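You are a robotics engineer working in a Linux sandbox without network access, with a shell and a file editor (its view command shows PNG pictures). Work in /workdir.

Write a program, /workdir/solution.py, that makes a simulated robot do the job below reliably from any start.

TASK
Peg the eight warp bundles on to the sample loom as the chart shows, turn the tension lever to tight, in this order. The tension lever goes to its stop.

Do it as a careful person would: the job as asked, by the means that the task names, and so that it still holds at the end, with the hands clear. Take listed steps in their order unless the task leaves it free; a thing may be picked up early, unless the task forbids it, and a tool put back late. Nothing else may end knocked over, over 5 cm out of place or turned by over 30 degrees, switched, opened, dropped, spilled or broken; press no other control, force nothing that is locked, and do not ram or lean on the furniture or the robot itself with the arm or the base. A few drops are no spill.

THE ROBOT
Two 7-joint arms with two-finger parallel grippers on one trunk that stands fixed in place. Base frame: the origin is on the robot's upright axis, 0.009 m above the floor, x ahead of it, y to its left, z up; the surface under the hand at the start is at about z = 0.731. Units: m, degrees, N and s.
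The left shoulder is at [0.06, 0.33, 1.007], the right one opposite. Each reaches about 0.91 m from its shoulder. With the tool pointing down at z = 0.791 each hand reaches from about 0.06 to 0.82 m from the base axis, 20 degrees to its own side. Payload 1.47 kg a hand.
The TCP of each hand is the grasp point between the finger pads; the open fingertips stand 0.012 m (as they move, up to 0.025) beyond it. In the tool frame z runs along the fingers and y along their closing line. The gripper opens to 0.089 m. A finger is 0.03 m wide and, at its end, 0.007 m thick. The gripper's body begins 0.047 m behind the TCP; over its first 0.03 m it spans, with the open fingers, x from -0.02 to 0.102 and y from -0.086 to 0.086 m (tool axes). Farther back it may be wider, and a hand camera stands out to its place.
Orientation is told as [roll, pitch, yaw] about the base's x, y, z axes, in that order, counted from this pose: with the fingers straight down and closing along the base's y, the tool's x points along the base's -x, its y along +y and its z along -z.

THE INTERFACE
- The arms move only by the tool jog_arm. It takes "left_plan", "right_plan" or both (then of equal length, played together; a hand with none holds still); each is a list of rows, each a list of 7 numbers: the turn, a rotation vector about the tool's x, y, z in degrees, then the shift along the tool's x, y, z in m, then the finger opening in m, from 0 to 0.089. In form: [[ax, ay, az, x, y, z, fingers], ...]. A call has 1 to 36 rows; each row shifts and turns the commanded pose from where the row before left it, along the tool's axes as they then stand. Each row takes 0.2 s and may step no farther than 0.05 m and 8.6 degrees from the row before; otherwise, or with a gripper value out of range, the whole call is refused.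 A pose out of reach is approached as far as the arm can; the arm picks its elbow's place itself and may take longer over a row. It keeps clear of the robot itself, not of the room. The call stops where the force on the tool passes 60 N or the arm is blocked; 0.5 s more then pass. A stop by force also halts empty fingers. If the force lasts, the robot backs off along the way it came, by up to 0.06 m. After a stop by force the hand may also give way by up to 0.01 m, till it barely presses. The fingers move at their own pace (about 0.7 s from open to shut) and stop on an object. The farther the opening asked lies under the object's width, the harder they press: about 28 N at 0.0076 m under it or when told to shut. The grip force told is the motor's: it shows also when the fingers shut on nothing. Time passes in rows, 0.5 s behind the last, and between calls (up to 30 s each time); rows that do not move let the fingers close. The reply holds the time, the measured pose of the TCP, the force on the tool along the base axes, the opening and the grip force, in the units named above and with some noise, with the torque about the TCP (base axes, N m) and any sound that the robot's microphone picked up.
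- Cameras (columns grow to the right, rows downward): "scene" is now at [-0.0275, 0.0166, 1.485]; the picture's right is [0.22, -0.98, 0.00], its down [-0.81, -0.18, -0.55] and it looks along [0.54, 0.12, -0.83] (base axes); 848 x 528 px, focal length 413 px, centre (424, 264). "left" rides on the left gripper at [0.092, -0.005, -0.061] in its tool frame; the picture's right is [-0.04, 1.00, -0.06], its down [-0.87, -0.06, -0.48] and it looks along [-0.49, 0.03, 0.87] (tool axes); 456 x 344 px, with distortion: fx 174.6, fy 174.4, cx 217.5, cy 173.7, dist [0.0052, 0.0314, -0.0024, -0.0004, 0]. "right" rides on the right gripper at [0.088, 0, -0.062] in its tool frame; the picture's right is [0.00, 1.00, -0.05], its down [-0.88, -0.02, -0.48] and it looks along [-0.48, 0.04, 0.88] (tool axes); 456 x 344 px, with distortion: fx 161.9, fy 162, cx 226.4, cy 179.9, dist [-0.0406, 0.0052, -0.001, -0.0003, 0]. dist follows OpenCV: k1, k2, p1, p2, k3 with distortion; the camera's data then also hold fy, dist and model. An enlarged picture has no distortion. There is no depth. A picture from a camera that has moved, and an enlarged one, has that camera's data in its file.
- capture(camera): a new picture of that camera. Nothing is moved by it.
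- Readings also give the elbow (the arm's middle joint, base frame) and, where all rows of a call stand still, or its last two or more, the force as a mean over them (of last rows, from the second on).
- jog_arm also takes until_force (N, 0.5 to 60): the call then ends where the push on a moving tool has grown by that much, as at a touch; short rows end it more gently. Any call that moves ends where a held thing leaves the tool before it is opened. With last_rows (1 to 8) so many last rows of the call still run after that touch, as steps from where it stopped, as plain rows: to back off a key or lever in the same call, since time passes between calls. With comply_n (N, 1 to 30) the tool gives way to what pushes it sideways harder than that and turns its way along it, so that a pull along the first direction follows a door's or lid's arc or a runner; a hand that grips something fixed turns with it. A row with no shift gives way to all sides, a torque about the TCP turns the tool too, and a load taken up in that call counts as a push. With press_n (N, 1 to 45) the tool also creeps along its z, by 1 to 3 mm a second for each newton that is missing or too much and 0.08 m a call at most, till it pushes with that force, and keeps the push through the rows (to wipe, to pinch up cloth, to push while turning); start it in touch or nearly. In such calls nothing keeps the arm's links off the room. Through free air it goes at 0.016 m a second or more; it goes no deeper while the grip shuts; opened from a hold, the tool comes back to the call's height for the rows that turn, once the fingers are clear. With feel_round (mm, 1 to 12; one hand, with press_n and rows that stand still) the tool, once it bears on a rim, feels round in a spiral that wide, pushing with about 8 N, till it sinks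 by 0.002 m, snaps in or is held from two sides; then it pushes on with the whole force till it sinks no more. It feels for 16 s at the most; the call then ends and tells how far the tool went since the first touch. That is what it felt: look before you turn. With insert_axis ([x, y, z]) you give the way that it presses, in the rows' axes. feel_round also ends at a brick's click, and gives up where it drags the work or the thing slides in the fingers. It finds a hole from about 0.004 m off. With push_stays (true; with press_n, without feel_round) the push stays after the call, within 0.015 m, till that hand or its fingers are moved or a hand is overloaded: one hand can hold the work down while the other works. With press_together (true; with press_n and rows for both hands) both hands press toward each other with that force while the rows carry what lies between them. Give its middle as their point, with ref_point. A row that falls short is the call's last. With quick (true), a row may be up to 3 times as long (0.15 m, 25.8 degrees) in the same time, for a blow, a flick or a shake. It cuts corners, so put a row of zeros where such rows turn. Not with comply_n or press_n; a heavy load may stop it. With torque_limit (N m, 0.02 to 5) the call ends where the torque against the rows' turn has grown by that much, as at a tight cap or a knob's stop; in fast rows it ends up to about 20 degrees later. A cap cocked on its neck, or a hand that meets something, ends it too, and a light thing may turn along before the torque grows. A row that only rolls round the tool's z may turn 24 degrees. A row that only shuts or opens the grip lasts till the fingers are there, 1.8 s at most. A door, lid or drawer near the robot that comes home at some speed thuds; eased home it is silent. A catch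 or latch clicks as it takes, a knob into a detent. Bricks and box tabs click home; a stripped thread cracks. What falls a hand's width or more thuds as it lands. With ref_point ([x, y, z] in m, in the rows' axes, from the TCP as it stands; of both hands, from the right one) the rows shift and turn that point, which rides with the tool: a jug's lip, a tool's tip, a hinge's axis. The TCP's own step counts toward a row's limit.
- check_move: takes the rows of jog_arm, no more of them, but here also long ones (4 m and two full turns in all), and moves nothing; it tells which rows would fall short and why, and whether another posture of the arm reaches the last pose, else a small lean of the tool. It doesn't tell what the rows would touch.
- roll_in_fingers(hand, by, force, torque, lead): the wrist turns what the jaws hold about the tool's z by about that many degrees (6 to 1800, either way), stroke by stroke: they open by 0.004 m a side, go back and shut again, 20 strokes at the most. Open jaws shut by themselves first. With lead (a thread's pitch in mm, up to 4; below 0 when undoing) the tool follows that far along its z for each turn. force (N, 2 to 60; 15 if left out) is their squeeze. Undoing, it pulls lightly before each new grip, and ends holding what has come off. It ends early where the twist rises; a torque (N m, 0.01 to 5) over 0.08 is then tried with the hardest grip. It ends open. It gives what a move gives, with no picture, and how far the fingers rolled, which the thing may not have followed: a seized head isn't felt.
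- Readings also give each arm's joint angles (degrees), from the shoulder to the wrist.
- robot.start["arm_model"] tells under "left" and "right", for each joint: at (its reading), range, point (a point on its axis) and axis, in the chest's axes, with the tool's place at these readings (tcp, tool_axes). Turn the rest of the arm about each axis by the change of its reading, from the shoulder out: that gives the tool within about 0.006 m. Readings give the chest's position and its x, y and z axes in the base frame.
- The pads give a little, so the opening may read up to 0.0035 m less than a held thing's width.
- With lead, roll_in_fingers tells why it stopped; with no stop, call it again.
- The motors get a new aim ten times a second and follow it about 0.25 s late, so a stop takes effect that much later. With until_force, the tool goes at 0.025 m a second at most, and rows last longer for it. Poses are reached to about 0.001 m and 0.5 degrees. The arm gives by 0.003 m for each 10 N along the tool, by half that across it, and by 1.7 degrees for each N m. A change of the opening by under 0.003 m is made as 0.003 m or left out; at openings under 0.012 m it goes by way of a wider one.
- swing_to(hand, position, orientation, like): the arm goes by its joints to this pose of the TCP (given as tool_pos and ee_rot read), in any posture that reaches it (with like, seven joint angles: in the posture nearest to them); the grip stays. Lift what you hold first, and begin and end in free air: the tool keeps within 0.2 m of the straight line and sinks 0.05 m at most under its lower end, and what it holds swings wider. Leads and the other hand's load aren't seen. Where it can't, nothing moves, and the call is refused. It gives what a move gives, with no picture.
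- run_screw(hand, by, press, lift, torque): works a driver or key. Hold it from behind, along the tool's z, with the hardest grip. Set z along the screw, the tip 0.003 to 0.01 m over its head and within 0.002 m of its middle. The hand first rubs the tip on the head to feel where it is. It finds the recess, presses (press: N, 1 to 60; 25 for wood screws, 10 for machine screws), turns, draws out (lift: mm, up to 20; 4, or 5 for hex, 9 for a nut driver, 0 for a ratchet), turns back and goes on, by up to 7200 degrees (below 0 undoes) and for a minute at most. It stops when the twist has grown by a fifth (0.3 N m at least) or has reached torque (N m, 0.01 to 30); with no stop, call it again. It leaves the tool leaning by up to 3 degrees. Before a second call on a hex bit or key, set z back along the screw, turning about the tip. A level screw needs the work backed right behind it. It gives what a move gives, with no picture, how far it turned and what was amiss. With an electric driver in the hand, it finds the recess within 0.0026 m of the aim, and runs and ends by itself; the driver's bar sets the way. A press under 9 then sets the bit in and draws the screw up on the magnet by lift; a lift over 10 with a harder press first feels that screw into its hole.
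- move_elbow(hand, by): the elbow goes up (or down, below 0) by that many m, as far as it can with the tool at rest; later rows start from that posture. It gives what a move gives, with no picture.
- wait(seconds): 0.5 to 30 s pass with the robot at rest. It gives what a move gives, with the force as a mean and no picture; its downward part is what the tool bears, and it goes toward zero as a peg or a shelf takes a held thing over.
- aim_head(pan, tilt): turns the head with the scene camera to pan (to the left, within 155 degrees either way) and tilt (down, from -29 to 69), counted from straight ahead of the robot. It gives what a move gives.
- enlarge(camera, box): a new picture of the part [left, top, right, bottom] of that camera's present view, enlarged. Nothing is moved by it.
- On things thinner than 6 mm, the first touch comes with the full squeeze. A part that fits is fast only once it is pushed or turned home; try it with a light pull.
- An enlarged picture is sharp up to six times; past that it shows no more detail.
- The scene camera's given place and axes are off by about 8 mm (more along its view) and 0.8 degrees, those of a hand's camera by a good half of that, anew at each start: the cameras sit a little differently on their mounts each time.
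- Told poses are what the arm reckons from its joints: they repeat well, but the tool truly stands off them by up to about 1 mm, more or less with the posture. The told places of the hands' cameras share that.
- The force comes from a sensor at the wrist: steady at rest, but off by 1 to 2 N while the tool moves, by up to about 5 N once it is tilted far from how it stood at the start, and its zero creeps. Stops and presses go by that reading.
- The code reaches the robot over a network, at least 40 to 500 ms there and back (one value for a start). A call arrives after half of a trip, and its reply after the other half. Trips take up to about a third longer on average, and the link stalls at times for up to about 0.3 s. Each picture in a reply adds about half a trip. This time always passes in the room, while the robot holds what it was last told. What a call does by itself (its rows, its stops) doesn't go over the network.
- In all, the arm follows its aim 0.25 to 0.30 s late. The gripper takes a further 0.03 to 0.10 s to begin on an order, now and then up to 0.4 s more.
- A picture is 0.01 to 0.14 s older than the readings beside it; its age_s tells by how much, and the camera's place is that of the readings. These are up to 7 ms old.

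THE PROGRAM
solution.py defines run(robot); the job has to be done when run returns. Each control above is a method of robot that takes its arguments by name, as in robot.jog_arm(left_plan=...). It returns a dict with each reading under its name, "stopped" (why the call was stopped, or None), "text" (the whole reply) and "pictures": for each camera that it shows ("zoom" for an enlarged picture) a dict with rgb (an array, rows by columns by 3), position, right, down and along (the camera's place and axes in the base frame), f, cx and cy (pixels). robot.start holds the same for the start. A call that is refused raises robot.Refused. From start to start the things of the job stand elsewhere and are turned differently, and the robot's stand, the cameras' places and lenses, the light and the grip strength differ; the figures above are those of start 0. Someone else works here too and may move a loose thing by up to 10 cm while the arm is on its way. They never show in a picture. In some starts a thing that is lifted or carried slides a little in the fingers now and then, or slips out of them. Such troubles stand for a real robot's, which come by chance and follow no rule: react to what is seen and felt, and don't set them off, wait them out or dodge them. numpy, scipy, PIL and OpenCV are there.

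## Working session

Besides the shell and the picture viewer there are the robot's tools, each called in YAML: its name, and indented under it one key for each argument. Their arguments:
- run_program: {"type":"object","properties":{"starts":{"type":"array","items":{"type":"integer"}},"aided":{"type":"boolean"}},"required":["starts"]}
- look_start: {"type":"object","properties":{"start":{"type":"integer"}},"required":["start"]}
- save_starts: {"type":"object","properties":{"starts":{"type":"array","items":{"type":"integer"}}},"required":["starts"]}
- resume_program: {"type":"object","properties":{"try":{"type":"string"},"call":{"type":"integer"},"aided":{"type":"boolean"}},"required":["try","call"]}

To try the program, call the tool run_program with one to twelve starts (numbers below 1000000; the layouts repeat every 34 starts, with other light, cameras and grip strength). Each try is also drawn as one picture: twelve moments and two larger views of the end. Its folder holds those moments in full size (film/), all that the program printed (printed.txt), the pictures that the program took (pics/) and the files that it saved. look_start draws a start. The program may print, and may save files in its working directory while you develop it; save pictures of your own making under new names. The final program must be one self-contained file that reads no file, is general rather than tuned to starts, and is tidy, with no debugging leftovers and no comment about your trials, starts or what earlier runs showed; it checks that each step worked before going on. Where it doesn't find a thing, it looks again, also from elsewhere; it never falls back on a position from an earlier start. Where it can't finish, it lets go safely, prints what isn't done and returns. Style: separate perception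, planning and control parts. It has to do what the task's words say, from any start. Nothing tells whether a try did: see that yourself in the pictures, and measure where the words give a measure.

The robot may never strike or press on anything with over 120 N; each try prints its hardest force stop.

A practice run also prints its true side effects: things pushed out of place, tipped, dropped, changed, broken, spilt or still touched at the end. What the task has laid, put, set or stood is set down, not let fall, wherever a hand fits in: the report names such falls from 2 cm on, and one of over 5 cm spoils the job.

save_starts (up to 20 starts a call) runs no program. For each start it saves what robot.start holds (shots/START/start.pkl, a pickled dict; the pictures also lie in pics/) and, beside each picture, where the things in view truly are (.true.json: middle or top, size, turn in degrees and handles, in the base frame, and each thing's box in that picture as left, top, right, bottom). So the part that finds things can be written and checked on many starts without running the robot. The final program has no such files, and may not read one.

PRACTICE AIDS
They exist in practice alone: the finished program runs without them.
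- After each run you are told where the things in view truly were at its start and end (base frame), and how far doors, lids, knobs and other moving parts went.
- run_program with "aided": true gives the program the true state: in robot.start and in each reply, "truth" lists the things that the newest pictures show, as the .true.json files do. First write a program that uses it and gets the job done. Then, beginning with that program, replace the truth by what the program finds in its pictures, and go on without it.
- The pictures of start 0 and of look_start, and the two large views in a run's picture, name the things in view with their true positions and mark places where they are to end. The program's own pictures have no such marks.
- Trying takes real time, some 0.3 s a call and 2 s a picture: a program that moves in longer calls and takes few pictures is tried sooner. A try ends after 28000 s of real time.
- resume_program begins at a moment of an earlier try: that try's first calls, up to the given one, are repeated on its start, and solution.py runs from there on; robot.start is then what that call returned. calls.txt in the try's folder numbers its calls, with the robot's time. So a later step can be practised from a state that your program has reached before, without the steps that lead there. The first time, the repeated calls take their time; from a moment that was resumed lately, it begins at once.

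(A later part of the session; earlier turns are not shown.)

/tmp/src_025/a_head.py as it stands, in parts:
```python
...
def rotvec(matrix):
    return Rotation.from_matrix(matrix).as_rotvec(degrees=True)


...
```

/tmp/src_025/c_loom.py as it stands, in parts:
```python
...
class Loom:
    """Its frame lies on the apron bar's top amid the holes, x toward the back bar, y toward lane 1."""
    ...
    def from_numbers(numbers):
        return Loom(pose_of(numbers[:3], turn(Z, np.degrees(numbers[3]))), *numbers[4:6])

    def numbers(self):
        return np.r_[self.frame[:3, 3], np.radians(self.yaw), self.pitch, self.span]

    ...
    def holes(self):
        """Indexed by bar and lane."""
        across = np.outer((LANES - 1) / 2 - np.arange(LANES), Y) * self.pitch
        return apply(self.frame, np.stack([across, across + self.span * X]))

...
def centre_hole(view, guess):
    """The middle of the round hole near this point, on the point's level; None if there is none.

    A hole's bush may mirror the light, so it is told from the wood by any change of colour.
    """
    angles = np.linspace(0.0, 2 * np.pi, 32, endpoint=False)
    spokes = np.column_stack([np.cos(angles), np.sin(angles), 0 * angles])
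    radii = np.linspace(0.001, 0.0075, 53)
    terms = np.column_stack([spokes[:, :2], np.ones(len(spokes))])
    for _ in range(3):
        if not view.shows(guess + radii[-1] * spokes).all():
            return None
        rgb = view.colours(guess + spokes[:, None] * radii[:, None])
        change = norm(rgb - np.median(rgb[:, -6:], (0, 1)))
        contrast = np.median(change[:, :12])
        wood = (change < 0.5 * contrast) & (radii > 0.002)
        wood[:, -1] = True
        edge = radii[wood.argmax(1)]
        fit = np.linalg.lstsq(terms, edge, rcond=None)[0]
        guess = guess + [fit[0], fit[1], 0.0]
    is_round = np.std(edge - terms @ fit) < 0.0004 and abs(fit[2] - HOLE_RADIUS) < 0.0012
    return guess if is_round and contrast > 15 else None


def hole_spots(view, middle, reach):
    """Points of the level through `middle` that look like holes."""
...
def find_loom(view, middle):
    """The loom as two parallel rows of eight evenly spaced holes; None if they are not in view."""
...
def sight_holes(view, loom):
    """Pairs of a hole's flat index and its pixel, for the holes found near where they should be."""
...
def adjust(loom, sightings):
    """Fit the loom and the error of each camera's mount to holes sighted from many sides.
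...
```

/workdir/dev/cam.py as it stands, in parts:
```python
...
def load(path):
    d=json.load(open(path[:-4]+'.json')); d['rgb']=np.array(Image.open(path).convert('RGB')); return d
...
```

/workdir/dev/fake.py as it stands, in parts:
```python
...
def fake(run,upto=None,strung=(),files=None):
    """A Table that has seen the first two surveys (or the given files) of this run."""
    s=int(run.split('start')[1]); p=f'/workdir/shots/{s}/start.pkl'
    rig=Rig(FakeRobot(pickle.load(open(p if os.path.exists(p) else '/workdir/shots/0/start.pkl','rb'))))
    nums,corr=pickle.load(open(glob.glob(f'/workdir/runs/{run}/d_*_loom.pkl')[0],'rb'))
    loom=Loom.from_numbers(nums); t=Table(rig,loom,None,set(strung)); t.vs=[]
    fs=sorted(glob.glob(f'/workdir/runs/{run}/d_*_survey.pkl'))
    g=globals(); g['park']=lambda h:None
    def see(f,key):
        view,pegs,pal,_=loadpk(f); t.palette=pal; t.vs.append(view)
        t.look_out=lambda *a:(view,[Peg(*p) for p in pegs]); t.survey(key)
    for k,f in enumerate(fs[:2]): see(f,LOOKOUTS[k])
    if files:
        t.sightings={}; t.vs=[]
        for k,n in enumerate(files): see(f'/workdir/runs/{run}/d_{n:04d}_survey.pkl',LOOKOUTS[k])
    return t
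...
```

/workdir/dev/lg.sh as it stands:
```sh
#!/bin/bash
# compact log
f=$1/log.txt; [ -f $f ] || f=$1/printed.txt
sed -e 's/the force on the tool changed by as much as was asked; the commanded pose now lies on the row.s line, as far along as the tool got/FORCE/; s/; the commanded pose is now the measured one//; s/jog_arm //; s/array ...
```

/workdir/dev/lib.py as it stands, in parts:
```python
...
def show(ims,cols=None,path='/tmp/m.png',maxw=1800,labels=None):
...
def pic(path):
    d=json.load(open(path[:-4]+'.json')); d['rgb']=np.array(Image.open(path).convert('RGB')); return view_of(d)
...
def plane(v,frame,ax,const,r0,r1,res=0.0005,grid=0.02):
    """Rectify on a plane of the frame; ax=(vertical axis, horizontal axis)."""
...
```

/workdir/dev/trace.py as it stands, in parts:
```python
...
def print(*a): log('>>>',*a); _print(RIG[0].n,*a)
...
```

```bash
cd /workdir && bash dev/lg.sh runs/025_start13 | tail -42 | head -16 | cut -c1-300; sed -n 750,796p runs/025_start13/calls.txt | cut -c1-220; head -40 runs/025_start35/calls.txt | cut -c1-200; ls runs/025_start35/pics | head -40
```

```text
[721 t=1245] enter left True [-0.1 0.2 -8.4] [0.7 0. 3.2]
[725 t=1249] push right [-1. 1. 3.] z 853.2 clicks 14
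[725 t=1249] enter right True [ 0.3 -0.2 -7.9] [-0.6 1. 2.7]
[730 t=1253] ! push_down None ['heard: snap'] [(0.0155, ([0.3, 0.2, 6.9])), (0.0155, ([-0.1, 0.5, 2.8]))]
[730 t=1253] push left [ 0. -0. 8.] z 850.1 clicks 15
[740 t=1262] ! push_down None ['heard: snap'] [(0.0155, ([ 2.5, 0.8, -1.3])), (0.0155, ([ 0.1, -0.7, 8.8]))]
[740 t=1262] push right [0. 0. 8.] z 846.2 clicks 16
[747 t=1268] seated
[748 t=1268] seated
[753 t=1282] lever 36.0
[753 t=1282] hold [-0. -0. 0.]
[778 t=1316] ! pull_lever row 1 (right hand): the held thing left the tool [] [(0.0889, ([-0.4, 0.3, -1.1])), (0.0, ([-1.9, -1.1, -1.6]))]
[778 t=1316] >>> Setback: the lever could not be turned.
[784 t=1325] lever -24.0
[784 t=1325] hold [-0. -0. 0.]
[794 t=1346] ! pull_lever row 1 (right hand): the held thing left the tool [] [(0.0889, ([-0.5, 0.3, -0.9])), (0.0, ([-0.7, -0.2, -0.5]))]
750 1275.5 s swing_to
751 1276.8 s jog_arm
752 1281.5 s swing_to
753 1281.6 s enlarge
754 1289.6 s jog_arm
755 1291.9 s jog_arm
756 1294.1 s jog_arm
757 1297.4 s jog_arm
758 1298.6 s jog_arm
759 1299.4 s jog_arm
760 1300.3 s jog_arm
761 1301.1 s jog_arm
762 1301.9 s jog_arm
763 1302.8 s jog_arm
764 1303.6 s jog_arm
765 1304.5 s jog_arm
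766 1305.3 s jog_arm
767 1306.3 s jog_arm
768 1307.2 s jog_arm
769 1308.0 s jog_arm
770 1308.8 s jog_arm
771 1309.7 s jog_arm
772 1310.5 s jog_arm
773 1311.3 s jog_arm
774 1312.2 s jog_arm
775 1313.0 s jog_arm
776 1313.9 s jog_arm
777 1314.7 s jog_arm
778 1315.7 s jog_arm
779 1316.6 s jog_arm
780 1317.6 s jog_arm
781 1319.2 s jog_arm
782 1320.5 s jog_arm
783 1325.0 s swing_to
784 1325.1 s enlarge
785 1333.3 s jog_arm
786 1335.6 s jog_arm
787 1337.2 s jog_arm
788 1340.4 s jog_arm
789 1341.6 s jog_arm
790 1342.4 s jog_arm
791 1343.3 s jog_arm
792 1344.1 s jog_arm
793 1345.0 s jog_arm
794 1346.5 s jog_arm
795 1347.3 s jog_arm
796 1348.4 s jog_arm
1 5.6 s swing_to
2 11.9 s swing_to
3 12.0 s enlarge
4 13.5 s swing_to
5 13.7 s enlarge
6 16.2 s swing_to
7 16.3 s enlarge
8 18.6 s swing_to
9 18.8 s enlarge
10 20.6 s swing_to
11 20.7 s enlarge
12 23.3 s swing_to
13 23.4 s enlarge
14 25.5 s swing_to
15 25.7 s enlarge
16 27.7 s swing_to
17 27.8 s enlarge
18 32.2 s swing_to
19 32.3 s enlarge
20 35.6 s swing_to
21 37.5 s swing_to
22 37.7 s enlarge
23 40.0 s swing_to
24 40.1 s enlarge
25 42.1 s swing_to
26 42.3 s enlarge
27 43.9 s swing_to
28 44.0 s enlarge
29 47.3 s swing_to
30 47.4 s enlarge
31 50.5 s swing_to
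32 50.6 s enlarge
33 52.4 s swing_to
34 52.5 s enlarge
35 54.1 s swing_to
36 54.3 s enlarge
37 55.3 s jog_arm
38 56.6 s jog_arm
39 59.6 s swing_to
40 62.2 s swing_to
000_left.json
000_left.png
000_right.json
000_right.png
000_scene.json
000_scene.png
005_zoom.json
005_zoom.png
007_zoom.json
007_zoom.png
009_zoom.json
009_zoom.png
012_zoom.json
012_zoom.png
014_zoom.json
014_zoom.png
016_zoom.json
016_zoom.png
019_zoom.json
019_zoom.png
021_zoom.json
021_zoom.png
024_zoom.json
024_zoom.png
028_zoom.json
028_zoom.png
030_zoom.json
030_zoom.png
032_zoom.json
032_zoom.png
035_zoom.json
035_zoom.png
037_zoom.json
037_zoom.png
040_zoom.json
040_zoom.png
042_zoom.json
042_zoom.png
044_zoom.json
044_zoom.png
```

```bash
cd /workdir && cat dev/lib.py | head -60; cat dev/mont.py | head -30; rm -f /tmp/m.png; python3 - <<'E'
import cv2,glob,numpy as np
fs=sorted(glob.glob('/workdir/runs/025_start35/pics/*_zoom.png'))[:12]
ims=[cv2.imread(f) for f in fs]
print([i.shape for i in ims])
def fit(i,w=480,h=400):
    s=min(w/i.shape[1],h/i.shape[0]); j=cv2.resize(i,None,fx=s,fy=s,interpolation=cv2.INTER_AREA); o=np.zeros((h,w,3),np.uint8); o[:j.shape[0],:j.shape[1]]=j[:h,:w]; return o
cv2.imwrite('/tmp/m.png',np.vstack([np.hstack([fit(i) for i in ims[k:k+4]]) for k in (0,4,8)]))
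E
```

```text
import glob, pickle, sys, os, time, json
for _f in sorted(glob.glob('/workdir/src/[a-z]_*.py')): exec(compile(open(_f).read(), _f, 'exec'))
from PIL import Image
np.set_printoptions(precision=4, suppress=True, linewidth=200)
def unpk(o):
    if isinstance(o,dict) and o.get('view')==1: return View(o['rgb'].astype(np.float32),o['pose'],o['f'],o['centre'])
    if isinstance(o,list): return [unpk(x) for x in o]
    if isinstance(o,dict): return {k:unpk(x) for k,x in o.items()}
    return o
def loadpk(p): return unpk(pickle.load(open(p,'rb')))
def u8(a):
    a=np.clip(a,0,255).astype(np.uint8)
    return np.ascontiguousarray(np.repeat(a[...,None],3,2) if a.ndim==2 else a)
def show(ims,cols=None,path='/tmp/m.png',maxw=1800,labels=None):
    ims=[u8(i) for i in ims]; cols=cols or len(ims)
    h=max(i.shape[0] for i in ims); w=max(i.shape[1] for i in ims)
    W=np.zeros((h*((len(ims)+cols-1)//cols),w*cols,3),np.uint8)
    for k,i in enumerate(ims):
        if labels: cv2.putText(i,str(labels[k]),(2,14),0,0.5,(255,255,0),1)
        W[(k//cols)*h:(k//cols)*h+i.shape[0],(k%cols)*w:(k%cols)*w+i.shape[1]]=i
    im=Image.fromarray(W)
    if im.width>maxw: im=im.resize((maxw,int(im.height*maxw/im.width)),Image.LANCZOS)
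    im.save(path)
def pic(path):
    d=json.load(open(path[:-4]+'.json')); d['rgb']=np.array(Image.open(path).convert('RGB')); return view_of(d)
def survey(s):
    """Survey of dev start s with corrected camera poses."""
    new=s in (4,6,7,8,10); d=loadpk(f'/workdir/runs/{"009" if new else "008"}_start{s}/survey.pkl')
    def fix(o,c):
        if isinstance(o,View): o.pose=o.pose@c
        elif isinstance(o,list): [fix(x,c) for x in o]
    for k,v in d.items():
        if isinstance(k,tuple) and k[1] in ('left','right') and not new: fix(v,d['corr'][k[1]])
    for h in d['sight']: fix(d['sight'][h],d['corr'][h])
    d['loom']=Loom.from_numbers(d['loom']); return d
def plane(v,frame,ax,const,r0,r1,res=0.0005,grid=0.02):
    """Rectify on a plane of the frame; ax=(vertical axis, horizontal axis)."""
    a=np.arange(r0[1],r0[0],-res); b=np.arange(r1[0],r1[1],res); P=np.full((len(a),len(b),3),const,float)
    P[...,ax[0]]=a[:,None]; P[...,ax[1]]=b[None,:]; W=apply(frame,P); im=u8(v.colours(W)*v.shows(W)[...,None])
    for g in np.arange(-1,1,grid):
        i=int(round((r0[1]-g)/res)); j=int(round((g-r1[0])/res))
        if 0<=i<len(a): im[i,::4]=(0,255,255); cv2.putText(im,str(round(g*1000)),(0,i),0,0.35,(255,255,0),1)
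        if 0<=j<len(b): im[::4,j]=(0,255,255); cv2.putText(im,str(round(g*1000)),(j,10),0,0.35,(255,255,0),1)
    return im
def drawpeg(v,pegs,size=450,margin=0.012,inner=True):
    pegs=pegs if isinstance(pegs,list) else [pegs]
    px=v.project(pegs[0].ends); c=px.mean(0); r=(0.026+margin)*v.f/((pegs[0].seat-v.eye)@v.pose[:3,2]); k=size/(2*r)
    M=np.array([[k,0,size/2-k*c[0]],[0,k,size/2-k*c[1]]]); im=u8(cv2.warpAffine(v.rgb,M,(size,size),flags=cv2.INTER_CUBIC))
    for p,col in zip(pegs,[(0,255,0),(255,0,0),(0,128,255)]*9):
        for q in v.project(peg_edges(p,v.eye,inner)[0])@M[:,:2].T+M[:,2]: cv2.circle(im,tuple(int(x) for x in np.clip(np.round(q*4),-9999,9999)),4,col,-1,cv2.LINE_AA,2)
    return im
def survey2(s):
    d=loadpk(f'/workdir/runs/017_start{s}/survey.pkl'); d['loom']=Loom.from_numbers(d['loom']); return d
DEV=[0,1,2,3,5,6,7,8,9,10,11]
#!/usr/bin/env python3
import sys
from PIL import Image, ImageDraw
# usage: mont.py out cols scale files...
out, cols, sc = sys.argv[1], int(sys.argv[2]), float(sys.argv[3])
fs = sys.argv[4:]
ims=[Image.open(f).convert('RGB') for f in fs]
ims=[i.resize((int(i.width*sc),int(i.height*sc)),Image.LANCZOS) for i in ims]
w=max(i.width for i in ims);h=max(i.height for i in ims)
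W=Image.new('RGB',(w*cols,h*((len(ims)+cols-1)//cols)))
for k,(i,f) in enumerate(zip(ims,fs)):
    ImageDraw.Draw(i).text((3,3),f.split('/')[-1],fill=(255,255,0))
    W.paste(i,((k%cols)*w,(k//cols)*h))
W.save(out)
[(347, 456, 3), (347, 456, 3), (347, 456, 3), (347, 456, 3), (347, 456, 3), (347, 456, 3), (347, 456, 3), (347, 456, 3), (347, 456, 3), (347, 456, 3), (347, 456, 3), (347, 456, 3)]
```

View /tmp/m.png

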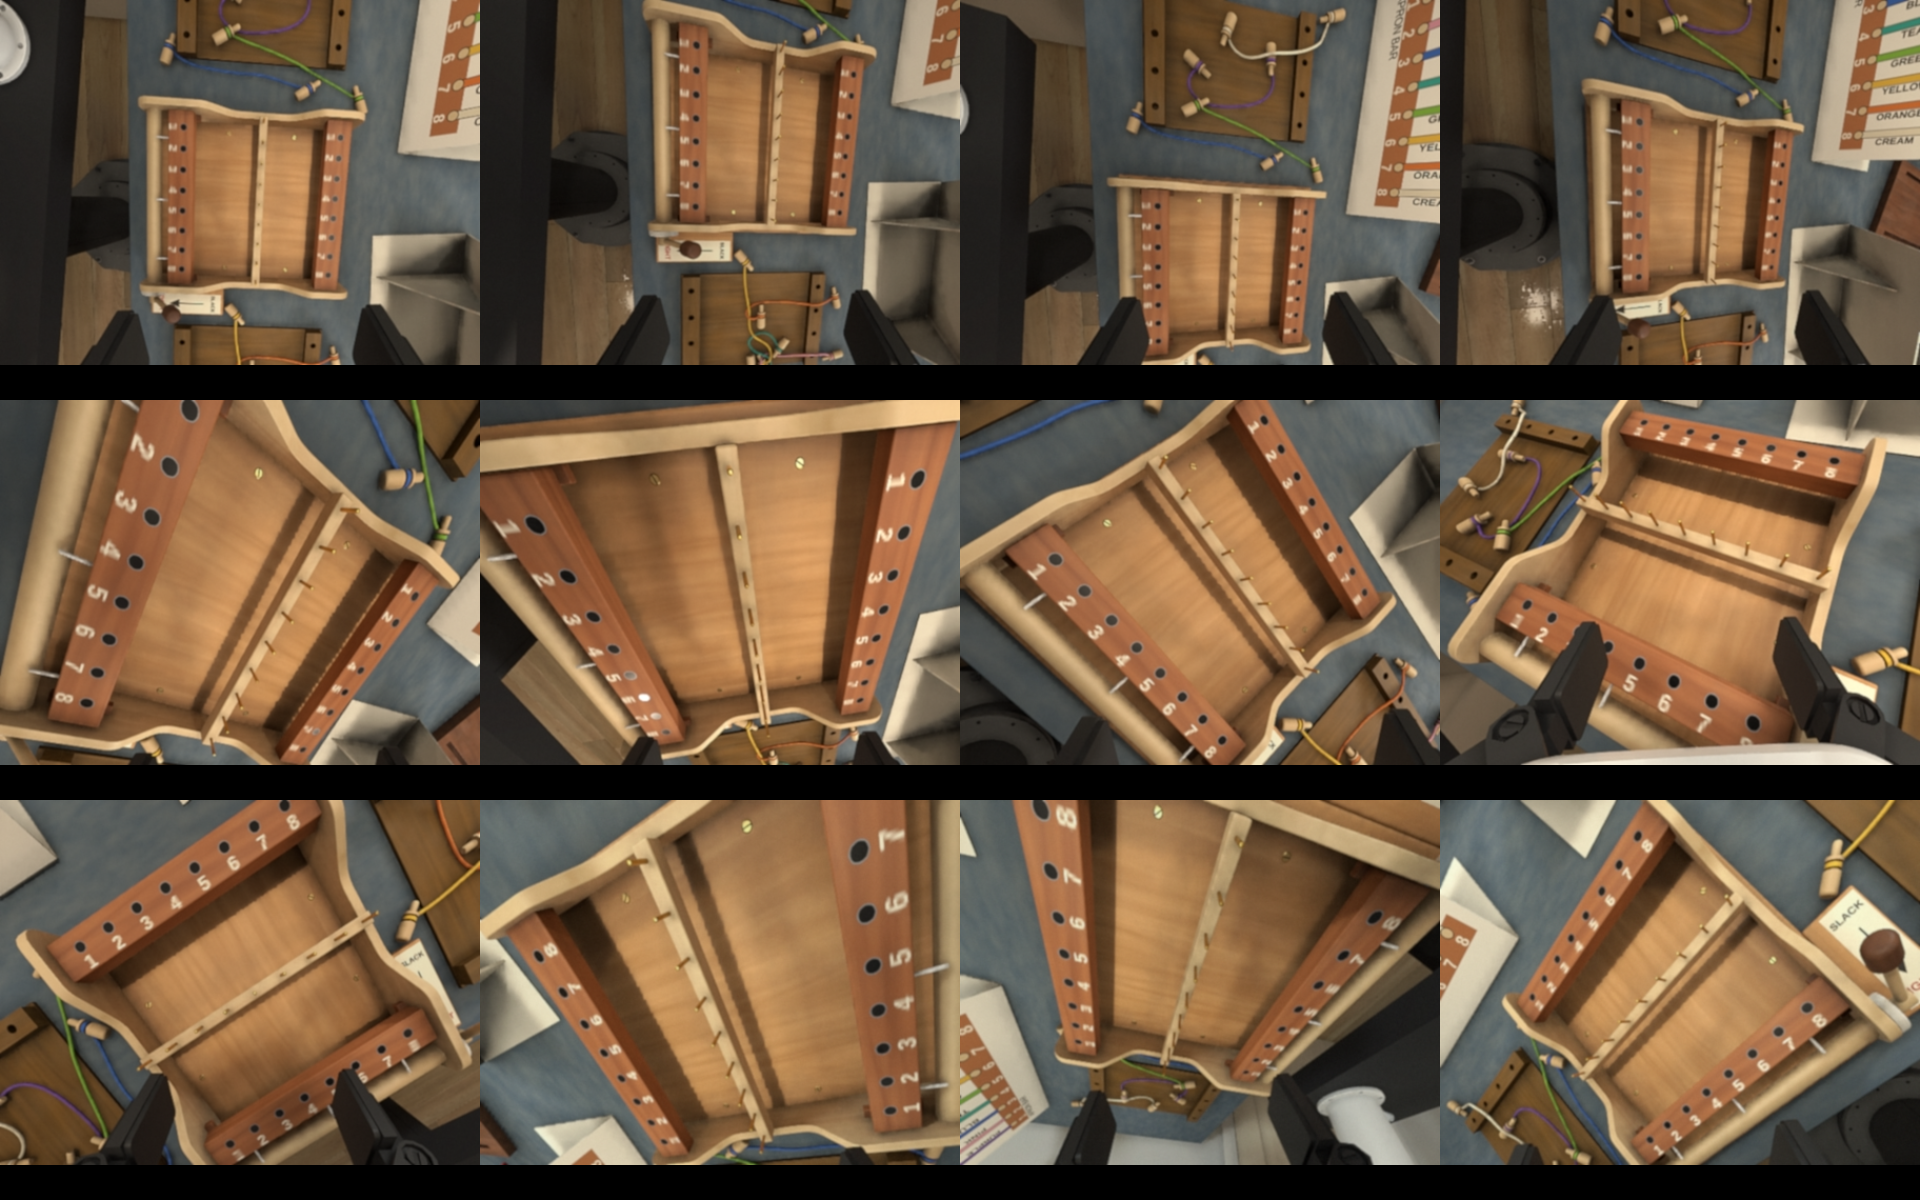

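```bash
cd /workdir && cat > /tmp/h.py <<'E'
exec(open('/workdir/dev/lib.py').read())
fs=sorted(glob.glob('/workdir/runs/025_start35/pics/*_zoom.png'))
vs=[pic(f) for f in fs[:18]]
for v,(x,y) in zip(vs[:4],((0.5,0.16),(0.5,0.06),(0.5,0.27),(0.5,0.16))):
    m=np.array([x,y,0.8]); sp=hole_spots(v,m,0.36); l=find_loom(v,m); print(len(sp),l and l.numbers())
    print(sp[np.lexsort((sp[:,1],sp[:,0].round(1)))][:,:2].T)
loom=l
S={'l':[],'r':[]}
for f,v in zip(fs[4:],vs[4:17]):
    d=json.load(open(f[:-4]+'.json')); 
    found=sight_holes(v,loom); print(f[-12:],v.eye,len(found),[k for k,_ in found])
    if len(found)>=6:
        S['l' if len(S['l'])<5 else 'r'].append((v,found)); loom,c,miss=adjust(loom,S); print('   ',loom.numbers(),miss,[np.r_[x[:3,3]*1000,rotvec(x[:3,:3])].round(1) for x in c.values()])
E
python3 /tmp/h.py; grep -h "] loom" runs/02[345]_start*/log.txt | cut -d' ' -f4- | head -40
```

```text
15 None
[[ 0.4305  0.4146  0.4011  0.3798  0.6399  0.6403  0.6369  0.6335  0.6299  0.6264  0.6229  0.6196  0.6162  0.5879  0.5828]
 [-0.0817  0.037   0.1549  0.3625 -0.0572  0.0633  0.0927  0.1222  0.1516  0.1809  0.2103  0.2397  0.269   0.3865  0.4296]]
16 None
[[ 0.4347  0.4298  0.4248  0.4159  0.4126  0.4093  0.4024  0.3958  0.3925  0.6396  0.6344  0.6294  0.6341  0.6269  0.6235  0.6167]
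 [-0.1758 -0.1329 -0.0901  0.0363  0.0657  0.0951  0.1537  0.2123  0.2415 -0.1521 -0.1091 -0.0665  0.1208  0.1793  0.2085  0.267 ]]
16 None
[[0.4123 0.4021 0.3988 0.3956 0.3922 0.375  0.3702 0.3653 0.6307 0.6273 0.6239 0.6206 0.6171 0.574  0.5689 0.5639]
 [0.0684 0.1569 0.1863 0.2157 0.2452 0.3744 0.4169 0.4592 0.1532 0.1827 0.2121 0.2416 0.2709 0.44   0.4824 0.5245]]
20 [0.4053 0.1406 0.796  0.1141 0.03   0.2295]
[[ 0.4168  0.4133  0.4099  0.4064  0.403   0.3997  0.3965  0.3932  0.3682  0.6262  0.6214  0.6425  0.6389  0.6356  0.6319  0.6283  0.6249  0.6216  0.6182  0.5658]
 [ 0.0378  0.0674  0.0968  0.1263  0.1557  0.1851  0.2146  0.244   0.358  -0.0936 -0.0512  0.0634  0.0931  0.1225  0.152   0.1813  0.2107  0.2401  0.2695  0.423 ]]
014_zoom.png [0.4024 0.1989 1.0129] 14 [np.int64(1), np.int64(2), np.int64(3), np.int64(4), np.int64(5), np.int64(6), np.int64(7), np.int64(8), np.int64(9), np.int64(10), np.int64(11), np.int64(12), np.int64(13), np.int64(15)]
    [0.406  0.1404 0.7955 0.1136 0.03   0.2298] 4.2166894368969905e-05 [array([-0. , -0. , -0. ,  0.2,  0. ,  0.1]), array([0., 0., 0., 0., 0., 0.])]
016_zoom.png [0.4995 0.2784 0.9767] 16 [np.int64(0), np.int64(1), np.int64(2), np.int64(3), np.int64(4), np.int64(5), np.int64(6), np.int64(7), np.int64(8), np.int64(9), np.int64(10), np.int64(11), np.int64(12), np.int64(13), np.int64(14), np.int64(15)]
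    [0.3993 0.1409 0.8003 0.1131 0.0298 0.2278] 8.497052874228527e-05 [array([-3.8, -0.8, -5.9,  0.3, -0. ,  0.1]), array([0., 0., 0., 0., 0., 0.])]
019_zoom.png [0.3898 0.2018 1.1005] 14 [np.int64(0), np.int64(1), np.int64(2), np.int64(3), np.int64(4), np.int64(5), np.int64(6), np.int64(7), np.int64(8), np.int64(9), np.int64(10), np.int64(11), np.int64(14), np.int64(15)]
    [0.4006 0.14   0.8062 0.1171 0.03   0.2296] 0.00015483617330493311 [array([ -1.4,   3.3, -11.2,   0.2,   0.2,  -0.1]), array([0., 0., 0., 0., 0., 0.])]
021_zoom.png [0.4538 0.0741 0.9766] 5 [np.int64(0), np.int64(4), np.int64(5), np.int64(6), np.int64(7)]
024_zoom.png [0.5202 0.1519 0.9937] 6 [np.int64(8), np.int64(9), np.int64(11), np.int64(12), np.int64(13), np.int64(14)]
    [0.4004 0.1403 0.8059 0.1158 0.03   0.2299] 0.00014328249626328497 [array([ -1. ,   2.9, -11.5,   0.2,   0.1,  -0. ]), array([0., 0., 0., 0., 0., 0.])]
028_zoom.png [0.4326 0.0639 1.0125] 5 [np.int64(1), np.int64(3), np.int64(4), np.int64(5), np.int64(6)]
030_zoom.png [0.5549 0.0325 0.976 ] 0 []
032_zoom.png [0.4199 0.0491 1.1035] 0 []
035_zoom.png [0.4183 0.1967 0.9867] 0 []
037_zoom.png [0.5197 0.1532 1.0056] 0 []
040_zoom.png [0.4891 0.122  1.0429] 0 []
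042_zoom.png [0.5024 0.083  1.0665] 3 [np.int64(13), np.int64(14), np.int64(15)]
044_zoom.png [0.4436 0.1312 1.0116] 0 []
[0.451  0.1358 0.8086 0.077  0.03   0.2299]
[ 0.4302  0.1153  0.8234 -0.013   0.03    0.2298]
[0.3805 0.0301 0.8176 0.1021 0.03   0.2301]
[ 0.3163 -0.018   0.8107 -0.0306  0.0301  0.2307]
[0.3739 0.0549 0.8096 0.1022 0.03   0.23  ]
[ 0.3539  0.1319  0.8243 -0.0254  0.03    0.2302]
[ 0.3864  0.0858  0.8133 -0.0608  0.03    0.2298]
[0.4575 0.132  0.8205 0.0782 0.0299 0.2298]
[ 0.3932  0.1159  0.8072 -0.1126  0.03    0.2302]
[0.3214 0.1181 0.8074 0.0353 0.0301 0.2302]
[0.3446 0.1604 0.8179 0.0992 0.03   0.2296]
[0.3853 0.1625 0.8115 0.0079 0.03   0.2303]
[0.3739 0.055  0.8098 0.1019 0.03   0.2299]
[0.4159 0.113  0.822  0.0804 0.03   0.2299]
[0.3627 0.0734 0.8205 0.1049 0.0299 0.2296]
[0.3385 0.1452 0.8165 0.0731 0.0301 0.2304]
[0.3299 0.1163 0.8199 0.0629 0.03   0.2299]
[0.3258 0.0912 0.8179 0.0991 0.03   0.2302]
[0.3848 0.0968 0.8059 0.0429 0.0301 0.2304]
[0.3801 0.0298 0.8176 0.1058 0.03   0.2303]
```

```bash
cd /workdir && cat > /tmp/h2.py <<'E'
exec(open('/workdir/dev/lib.py').read())
import inspect
src=open('/workdir/src/c_loom.py').read()
src=src.replace("    is_round = np.std","    DBG.append((guess,np.std(edge - terms @ fit),fit[2],contrast))\n    is_round = np.std")
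DBG=[]; exec(src)
fs=sorted(glob.glob('/workdir/runs/025_start35/pics/*_zoom.png'))
loom=Loom.from_numbers(np.array([0.4004,0.1403,0.8059,0.1158,0.03,0.2299]))
ims=[]
for f in fs[:17]:
    v=pic(f); DBG.clear(); hole_spots(v,loom.holes.mean((0,1)),0.19)
    t=cKDTree(loom.holes.reshape(-1,3)); r={}
    for g,s,rad,c in DBG:
        d,k=t.query(g)
        if d<0.008 and (k not in r or s<r[k][0]): r[k]=(s,rad,c)
    print(f[-12:],' '.join(f'{k}:{r[k][0]*1000:.2f}/{r[k][1]*1000:.1f}' for k in sorted(r)))
    ims.append(plane(v,loom.frame,(0,1),0.0,(-0.02,0.02),(-0.125,0.125),0.0003,grid=9))
show(ims,2)
E
rm /tmp/m.png; python3 /tmp/h2.py
```

```text
005_zoom.png 0:0.06/3.7 1:0.07/3.7 2:0.07/3.7 3:0.08/3.8 4:0.06/3.7 5:0.06/3.7 6:0.08/3.8 7:0.09/3.8 8:0.09/3.8 9:0.06/3.9 10:0.07/3.9 11:0.07/3.9 12:0.09/3.9 13:0.10/3.8 14:0.10/3.9 15:0.08/3.8
007_zoom.png 0:0.09/3.8 1:0.06/3.8 2:0.02/3.7 3:0.06/3.8 4:0.07/3.7 5:0.05/3.8 6:0.08/3.8 7:0.09/3.8 9:0.09/3.7 10:0.08/3.7 11:0.07/3.8 12:0.10/3.7 13:0.10/3.8 14:0.06/3.7 15:0.07/3.8
009_zoom.png 0:0.08/3.8 1:0.07/3.8 2:0.07/3.8 3:0.08/3.8 4:0.07/3.7 5:0.08/3.8 6:0.06/3.8 7:0.09/3.7 8:0.09/3.8 9:0.08/3.8 10:0.07/3.8 11:0.06/3.8 12:0.10/3.8 13:0.13/3.7 14:0.10/3.7 15:0.11/3.8
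012_zoom.png 0:0.08/3.9 1:0.08/3.9 2:0.03/3.9 3:0.05/4.0 4:0.06/3.9 5:0.09/3.8 6:0.09/3.9 7:0.09/3.8 8:0.12/3.8 9:0.11/3.8 10:0.08/3.8 11:0.09/3.8 12:0.13/3.8 13:0.13/3.8 14:0.06/3.8 15:0.15/3.8
014_zoom.png 1:0.07/4.1 2:0.06/4.1 3:0.07/4.0 4:0.05/4.0 5:0.06/4.0 6:0.06/3.9 8:0.09/3.9 9:0.07/3.8 10:0.06/3.8 11:0.06/3.8 12:0.07/3.7 13:0.09/3.7 14:0.77/5.4 15:0.09/3.7
016_zoom.png 0:1.57/3.8 1:1.44/4.2 2:1.32/4.1 3:0.05/3.8 4:0.21/5.6 5:0.73/4.9 6:1.45/4.3 8:0.07/4.0 9:0.07/3.9 10:0.06/3.8 11:0.06/3.7 12:0.07/3.7 13:0.07/3.7 14:0.09/3.8 15:0.12/3.8
019_zoom.png 0:0.06/4.1 1:0.06/4.1 2:0.06/4.0 3:0.05/4.0 4:0.06/3.9 5:0.07/3.9 6:0.06/3.9 7:0.06/3.8 8:0.09/3.8 9:0.08/3.8 10:0.07/3.8 11:0.07/3.8 12:0.03/3.7 13:0.07/3.7 14:0.10/3.8 15:0.07/3.8
021_zoom.png 1:1.45/4.3 3:0.62/7.3 4:0.06/3.9 5:0.06/3.8 6:1.49/3.7 10:0.07/3.7 11:0.06/3.7 12:0.04/3.7 13:0.07/3.9 14:0.08/3.7 15:0.10/3.8
024_zoom.png 2:0.06/3.6 3:0.08/3.6 4:0.07/3.6 5:1.62/4.7 6:0.07/3.7 10:0.06/3.8 11:0.06/3.8 12:0.06/3.8 13:0.06/3.8 14:0.06/3.9
028_zoom.png 0:0.07/3.8 1:0.06/3.8 2:0.06/3.8 3:0.04/3.9 4:0.06/3.9 5:0.07/3.9
030_zoom.png 0:0.27/3.8 1:0.18/3.6 2:0.10/3.6 3:0.06/3.6 4:0.05/3.6 5:0.06/3.7
032_zoom.png 0:0.07/3.7 1:0.06/3.5 2:0.06/3.6 3:0.07/3.6 4:0.06/3.7 5:0.07/3.7 6:0.09/3.8 7:0.06/3.8
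035_zoom.png 3:0.06/3.7 4:0.06/3.7 5:1.06/5.9 15:1.78/6.8
037_zoom.png 1:1.51/4.5 2:1.21/4.8 3:0.67/4.5 5:0.68/4.9 6:1.37/4.1 12:0.06/3.7 13:0.07/3.7
040_zoom.png 1:0.06/3.6 2:0.06/3.5 3:0.06/3.6 4:0.07/3.6 5:0.07/3.6 6:0.07/3.7
042_zoom.png 0:0.09/3.7 1:0.07/3.7 2:0.04/3.6 3:0.07/3.7 4:0.05/3.7 5:0.07/3.8 6:0.06/3.9
044_zoom.png 1:0.06/3.6 2:0.06/3.5 3:0.06/3.6 4:0.07/3.7 5:0.06/3.7 6:0.07/3.7
```

View /tmp/m.png

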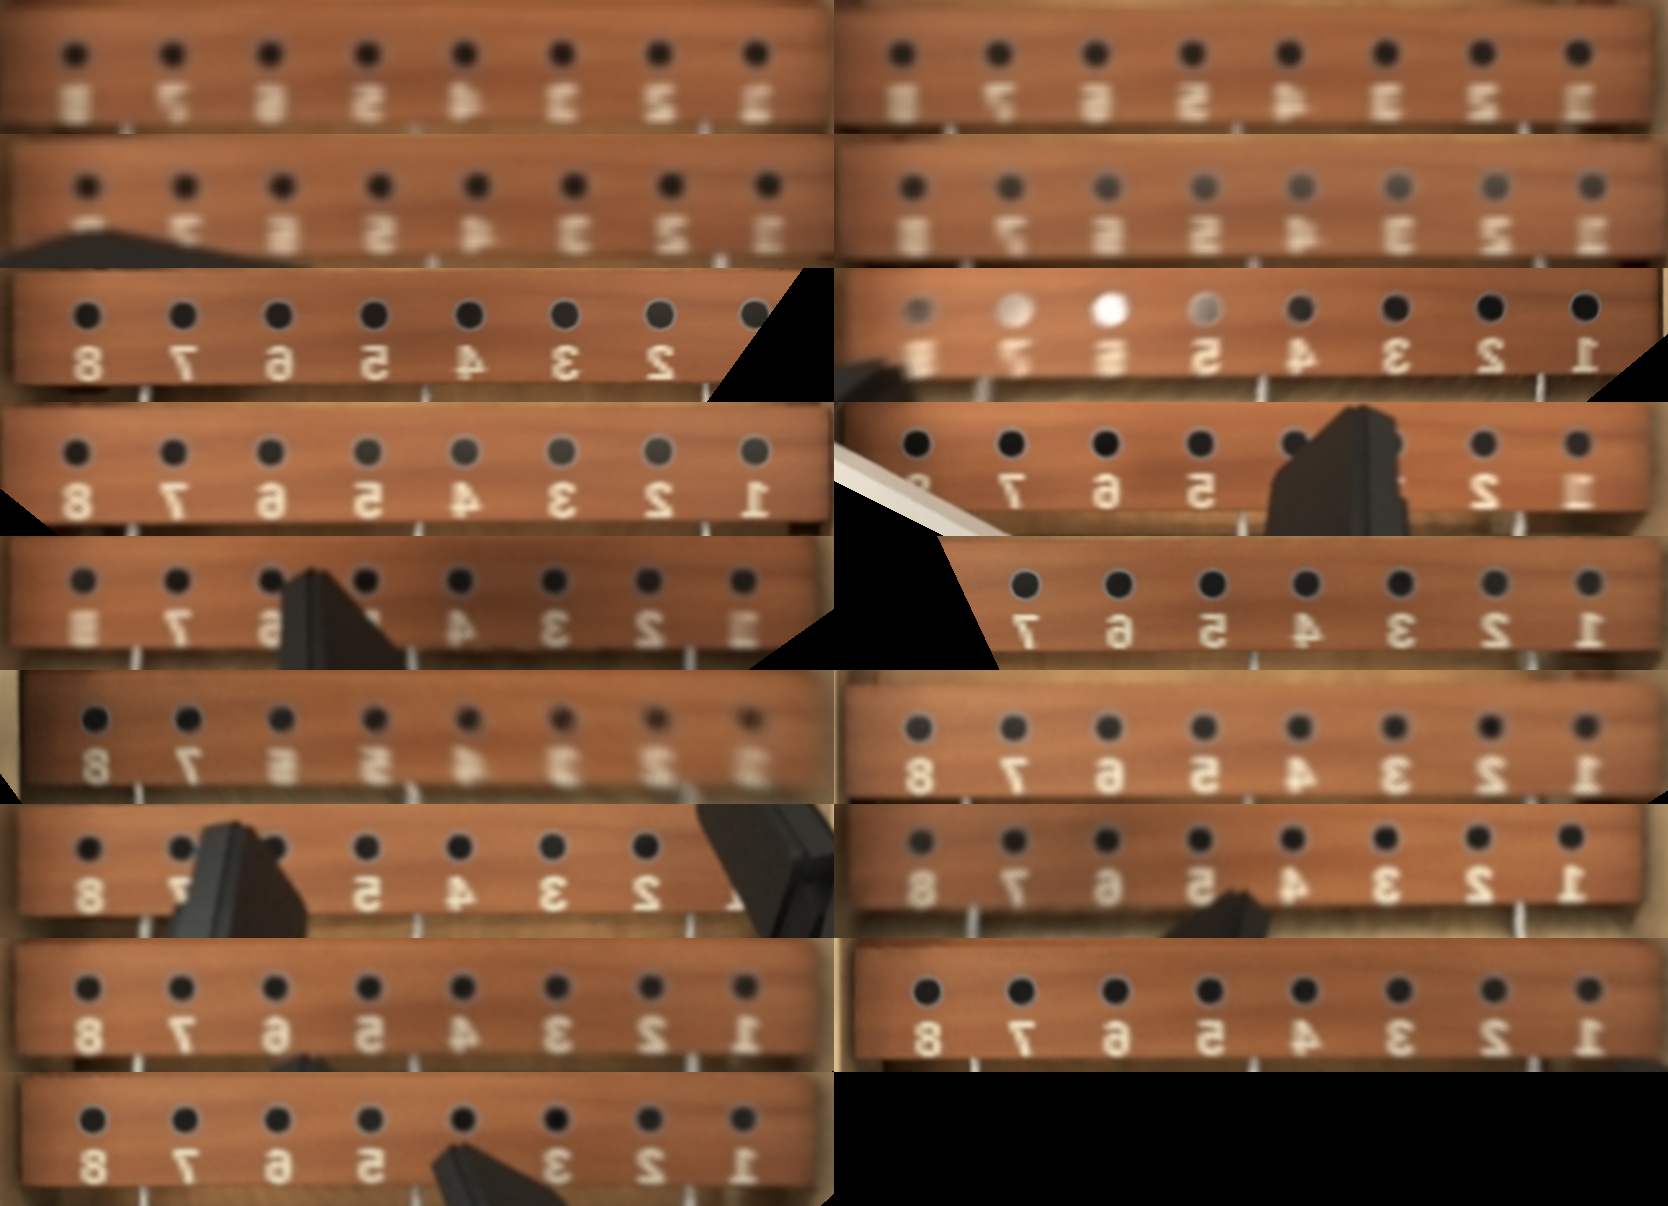

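```bash
cd /workdir && cat > /tmp/h3.py <<'E'
exec(open('/workdir/dev/lib.py').read())
src=open('/workdir/src/c_loom.py').read()
src=src.replace("    is_round = np.std","    DBG.append((guess,np.std(edge - terms @ fit),fit[2],contrast))\n    is_round = np.std")
DBG=[]; exec(src)
ims=[];lab=[]
for run in sorted(glob.glob('/workdir/runs/02[345]_start*')):
    p=glob.glob(run+'/d_*_loom.pkl')
    if not p: continue
    nums,corr=pickle.load(open(p[0],'rb')); loom=Loom.from_numbers(nums)
    fs=sorted(glob.glob(run+'/pics/*_zoom.png'))[:10]; R=[]
    for f in fs[1:9:3]:
        v=pic(f); DBG.clear(); hole_spots(v,loom.holes.mean((0,1)),0.19)
        t=cKDTree(loom.holes.reshape(-1,3))
        R+=[rad for g,s,rad,c in DBG if t.query(g)[0]<0.012 and s<0.0003]
    print(run[-11:],len(R),(np.percentile(R,[5,50,95])*1000).round(1) if R else None,[np.r_[x[:3,3]*1000,rotvec(x[:3,:3])].round(1) for x in corr])
E
python3 /tmp/h3.py
```

```text
024_start15 45 [4.  4.2 4.4] [array([-2.8, -2. , -0.4,  0.1, -0.3,  0.3]), array([-1.1, -1.4, -6.3,  0.3,  0.3,  0.2])]
024_start16 46 [4.  4.2 4.4] [array([ 4. , -1.9,  4.5,  0.2, -0.2,  0.2]), array([-3.4, -2.8, -1.8,  0.2, -0.2, -0.2])]
024_start17 47 [3.8 4.2 4.3] [array([ 5.2, -0.8, -5.1, -0.3,  0.1, -0. ]), array([ 0. , -0.2, -3.9,  0.1,  0.2,  0.2])]
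024_start19 45 [3.9 4.3 4.5] [array([ 4.3,  1.8,  2.4, -0.1,  0.3, -0.2]), array([-5.6, -4.4,  0.7, -0.1,  0.3,  0.1])]
024_start21 44 [4.2 4.3 4.7] [array([-1.2,  2.6,  2.6,  0.1, -0.1, -0.2]), array([-4.8, -2.2, 10.1, -0.1,  0.2,  0.4])]
024_start22 45 [3.9 4.2 4.5] [array([ 1.4,  0.4, -9.2, -0.4, -0. ,  0.4]), array([-2.1, -2.9,  1.1, -0.1,  0.1, -0.2])]
024_start23 46 [3.8 4.2 5.1] [array([ 2.4, -2. ,  2. ,  0.2, -0.3,  0.2]), array([-3.4,  3.7, -7. ,  0.2,  0.3,  0.4])]
/024_start3 45 [3.9 4.2 4.4] [array([-1.8, -2.9, -0.5,  0.1,  0.4,  0.6]), array([ 3. ,  0.3, -3.6,  0.3,  0. , -0.3])]
/024_start5 45 [4.1 4.4 4.5] [array([ 6.1,  1.2,  5.8, -0.1, -0.5,  0.1]), array([-4.8, -3.5, -4.3,  0.3, -0.1,  0.4])]
025_start13 45 [3.9 4.1 4.4] [array([ 3.8,  2. ,  0. , -0.3,  0. ,  0.2]), array([-3.5, -2.4,  2.9, -0.1, -0. ,  0.1])]
025_start18 44 [3.8 4.2 4.5] [array([-2.2,  0.1,  5.7,  0.2, -0.2,  0.4]), array([-2.6,  0.5, -7.7,  0.3,  0.2, -0.3])]
025_start20 45 [3.7 4.  4.3] [array([ 6.4,  1.8,  0.6, -0.1, -0. ,  0.3]), array([-6.9, -0.4, -7.5, -0.5,  0.4, -0.2])]
025_start21 48 [4.1 4.2 4.6] [array([-1.1,  3.1,  2.6,  0.2, -0.1, -0.2]), array([-4.5, -2.1, 10.1, -0. ,  0.1,  0.4])]
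025_start36 44 [4.1 4.3 4.4] [array([ 0.7,  4.8, -4.3, -0.1, -0. , -0.3]), array([-5.7, -6.8, -4.5, -0.3,  0.4, -0.3])]
025_start38 45 [3.8 3.9 4.2] [array([ 0.7,  0.1, -0.4, -0.2,  0. , -0.5]), array([-5.3, -3.7, -3.7,  0.5,  0.2, -0.1])]
025_start40 44 [4.  4.2 4.5] [array([ 3.2, -6.1, -1.3, -0.5, -0.4,  0. ]), array([ 1.2, -6. ,  1.6, -0.2,  0.5, -0.1])]
025_start41 44 [4.  4.4 4.5] [array([ 1.7,  1. ,  4.2, -0.1, -0.4, -0.3]), array([-6. , -0.4,  5.8, -0.2,  0. ,  0.4])]
025_start42 37 [3.9 4.1 4.4] [array([-5.5, -4.9, -2. ,  0.3, -0.1,  0. ]), array([ 1.3,  3.3,  3.2, -0.2,  0.2,  0.4])]
025_start43 46 [3.8 4.1 4.4] [array([ 2.5, -2.6, -7.7,  0.1,  0.1,  0. ]), array([-3.3, -3.4,  0.1, -0.2, -0.6,  0.2])]
025_start51 40 [4.1 4.3 4.5] [array([ 1. , -3.1, -6.5,  0.5, -0.4,  0.2]), array([-3.4,  0.8,  5. ,  0.1, -0.3, -0.1])]
```

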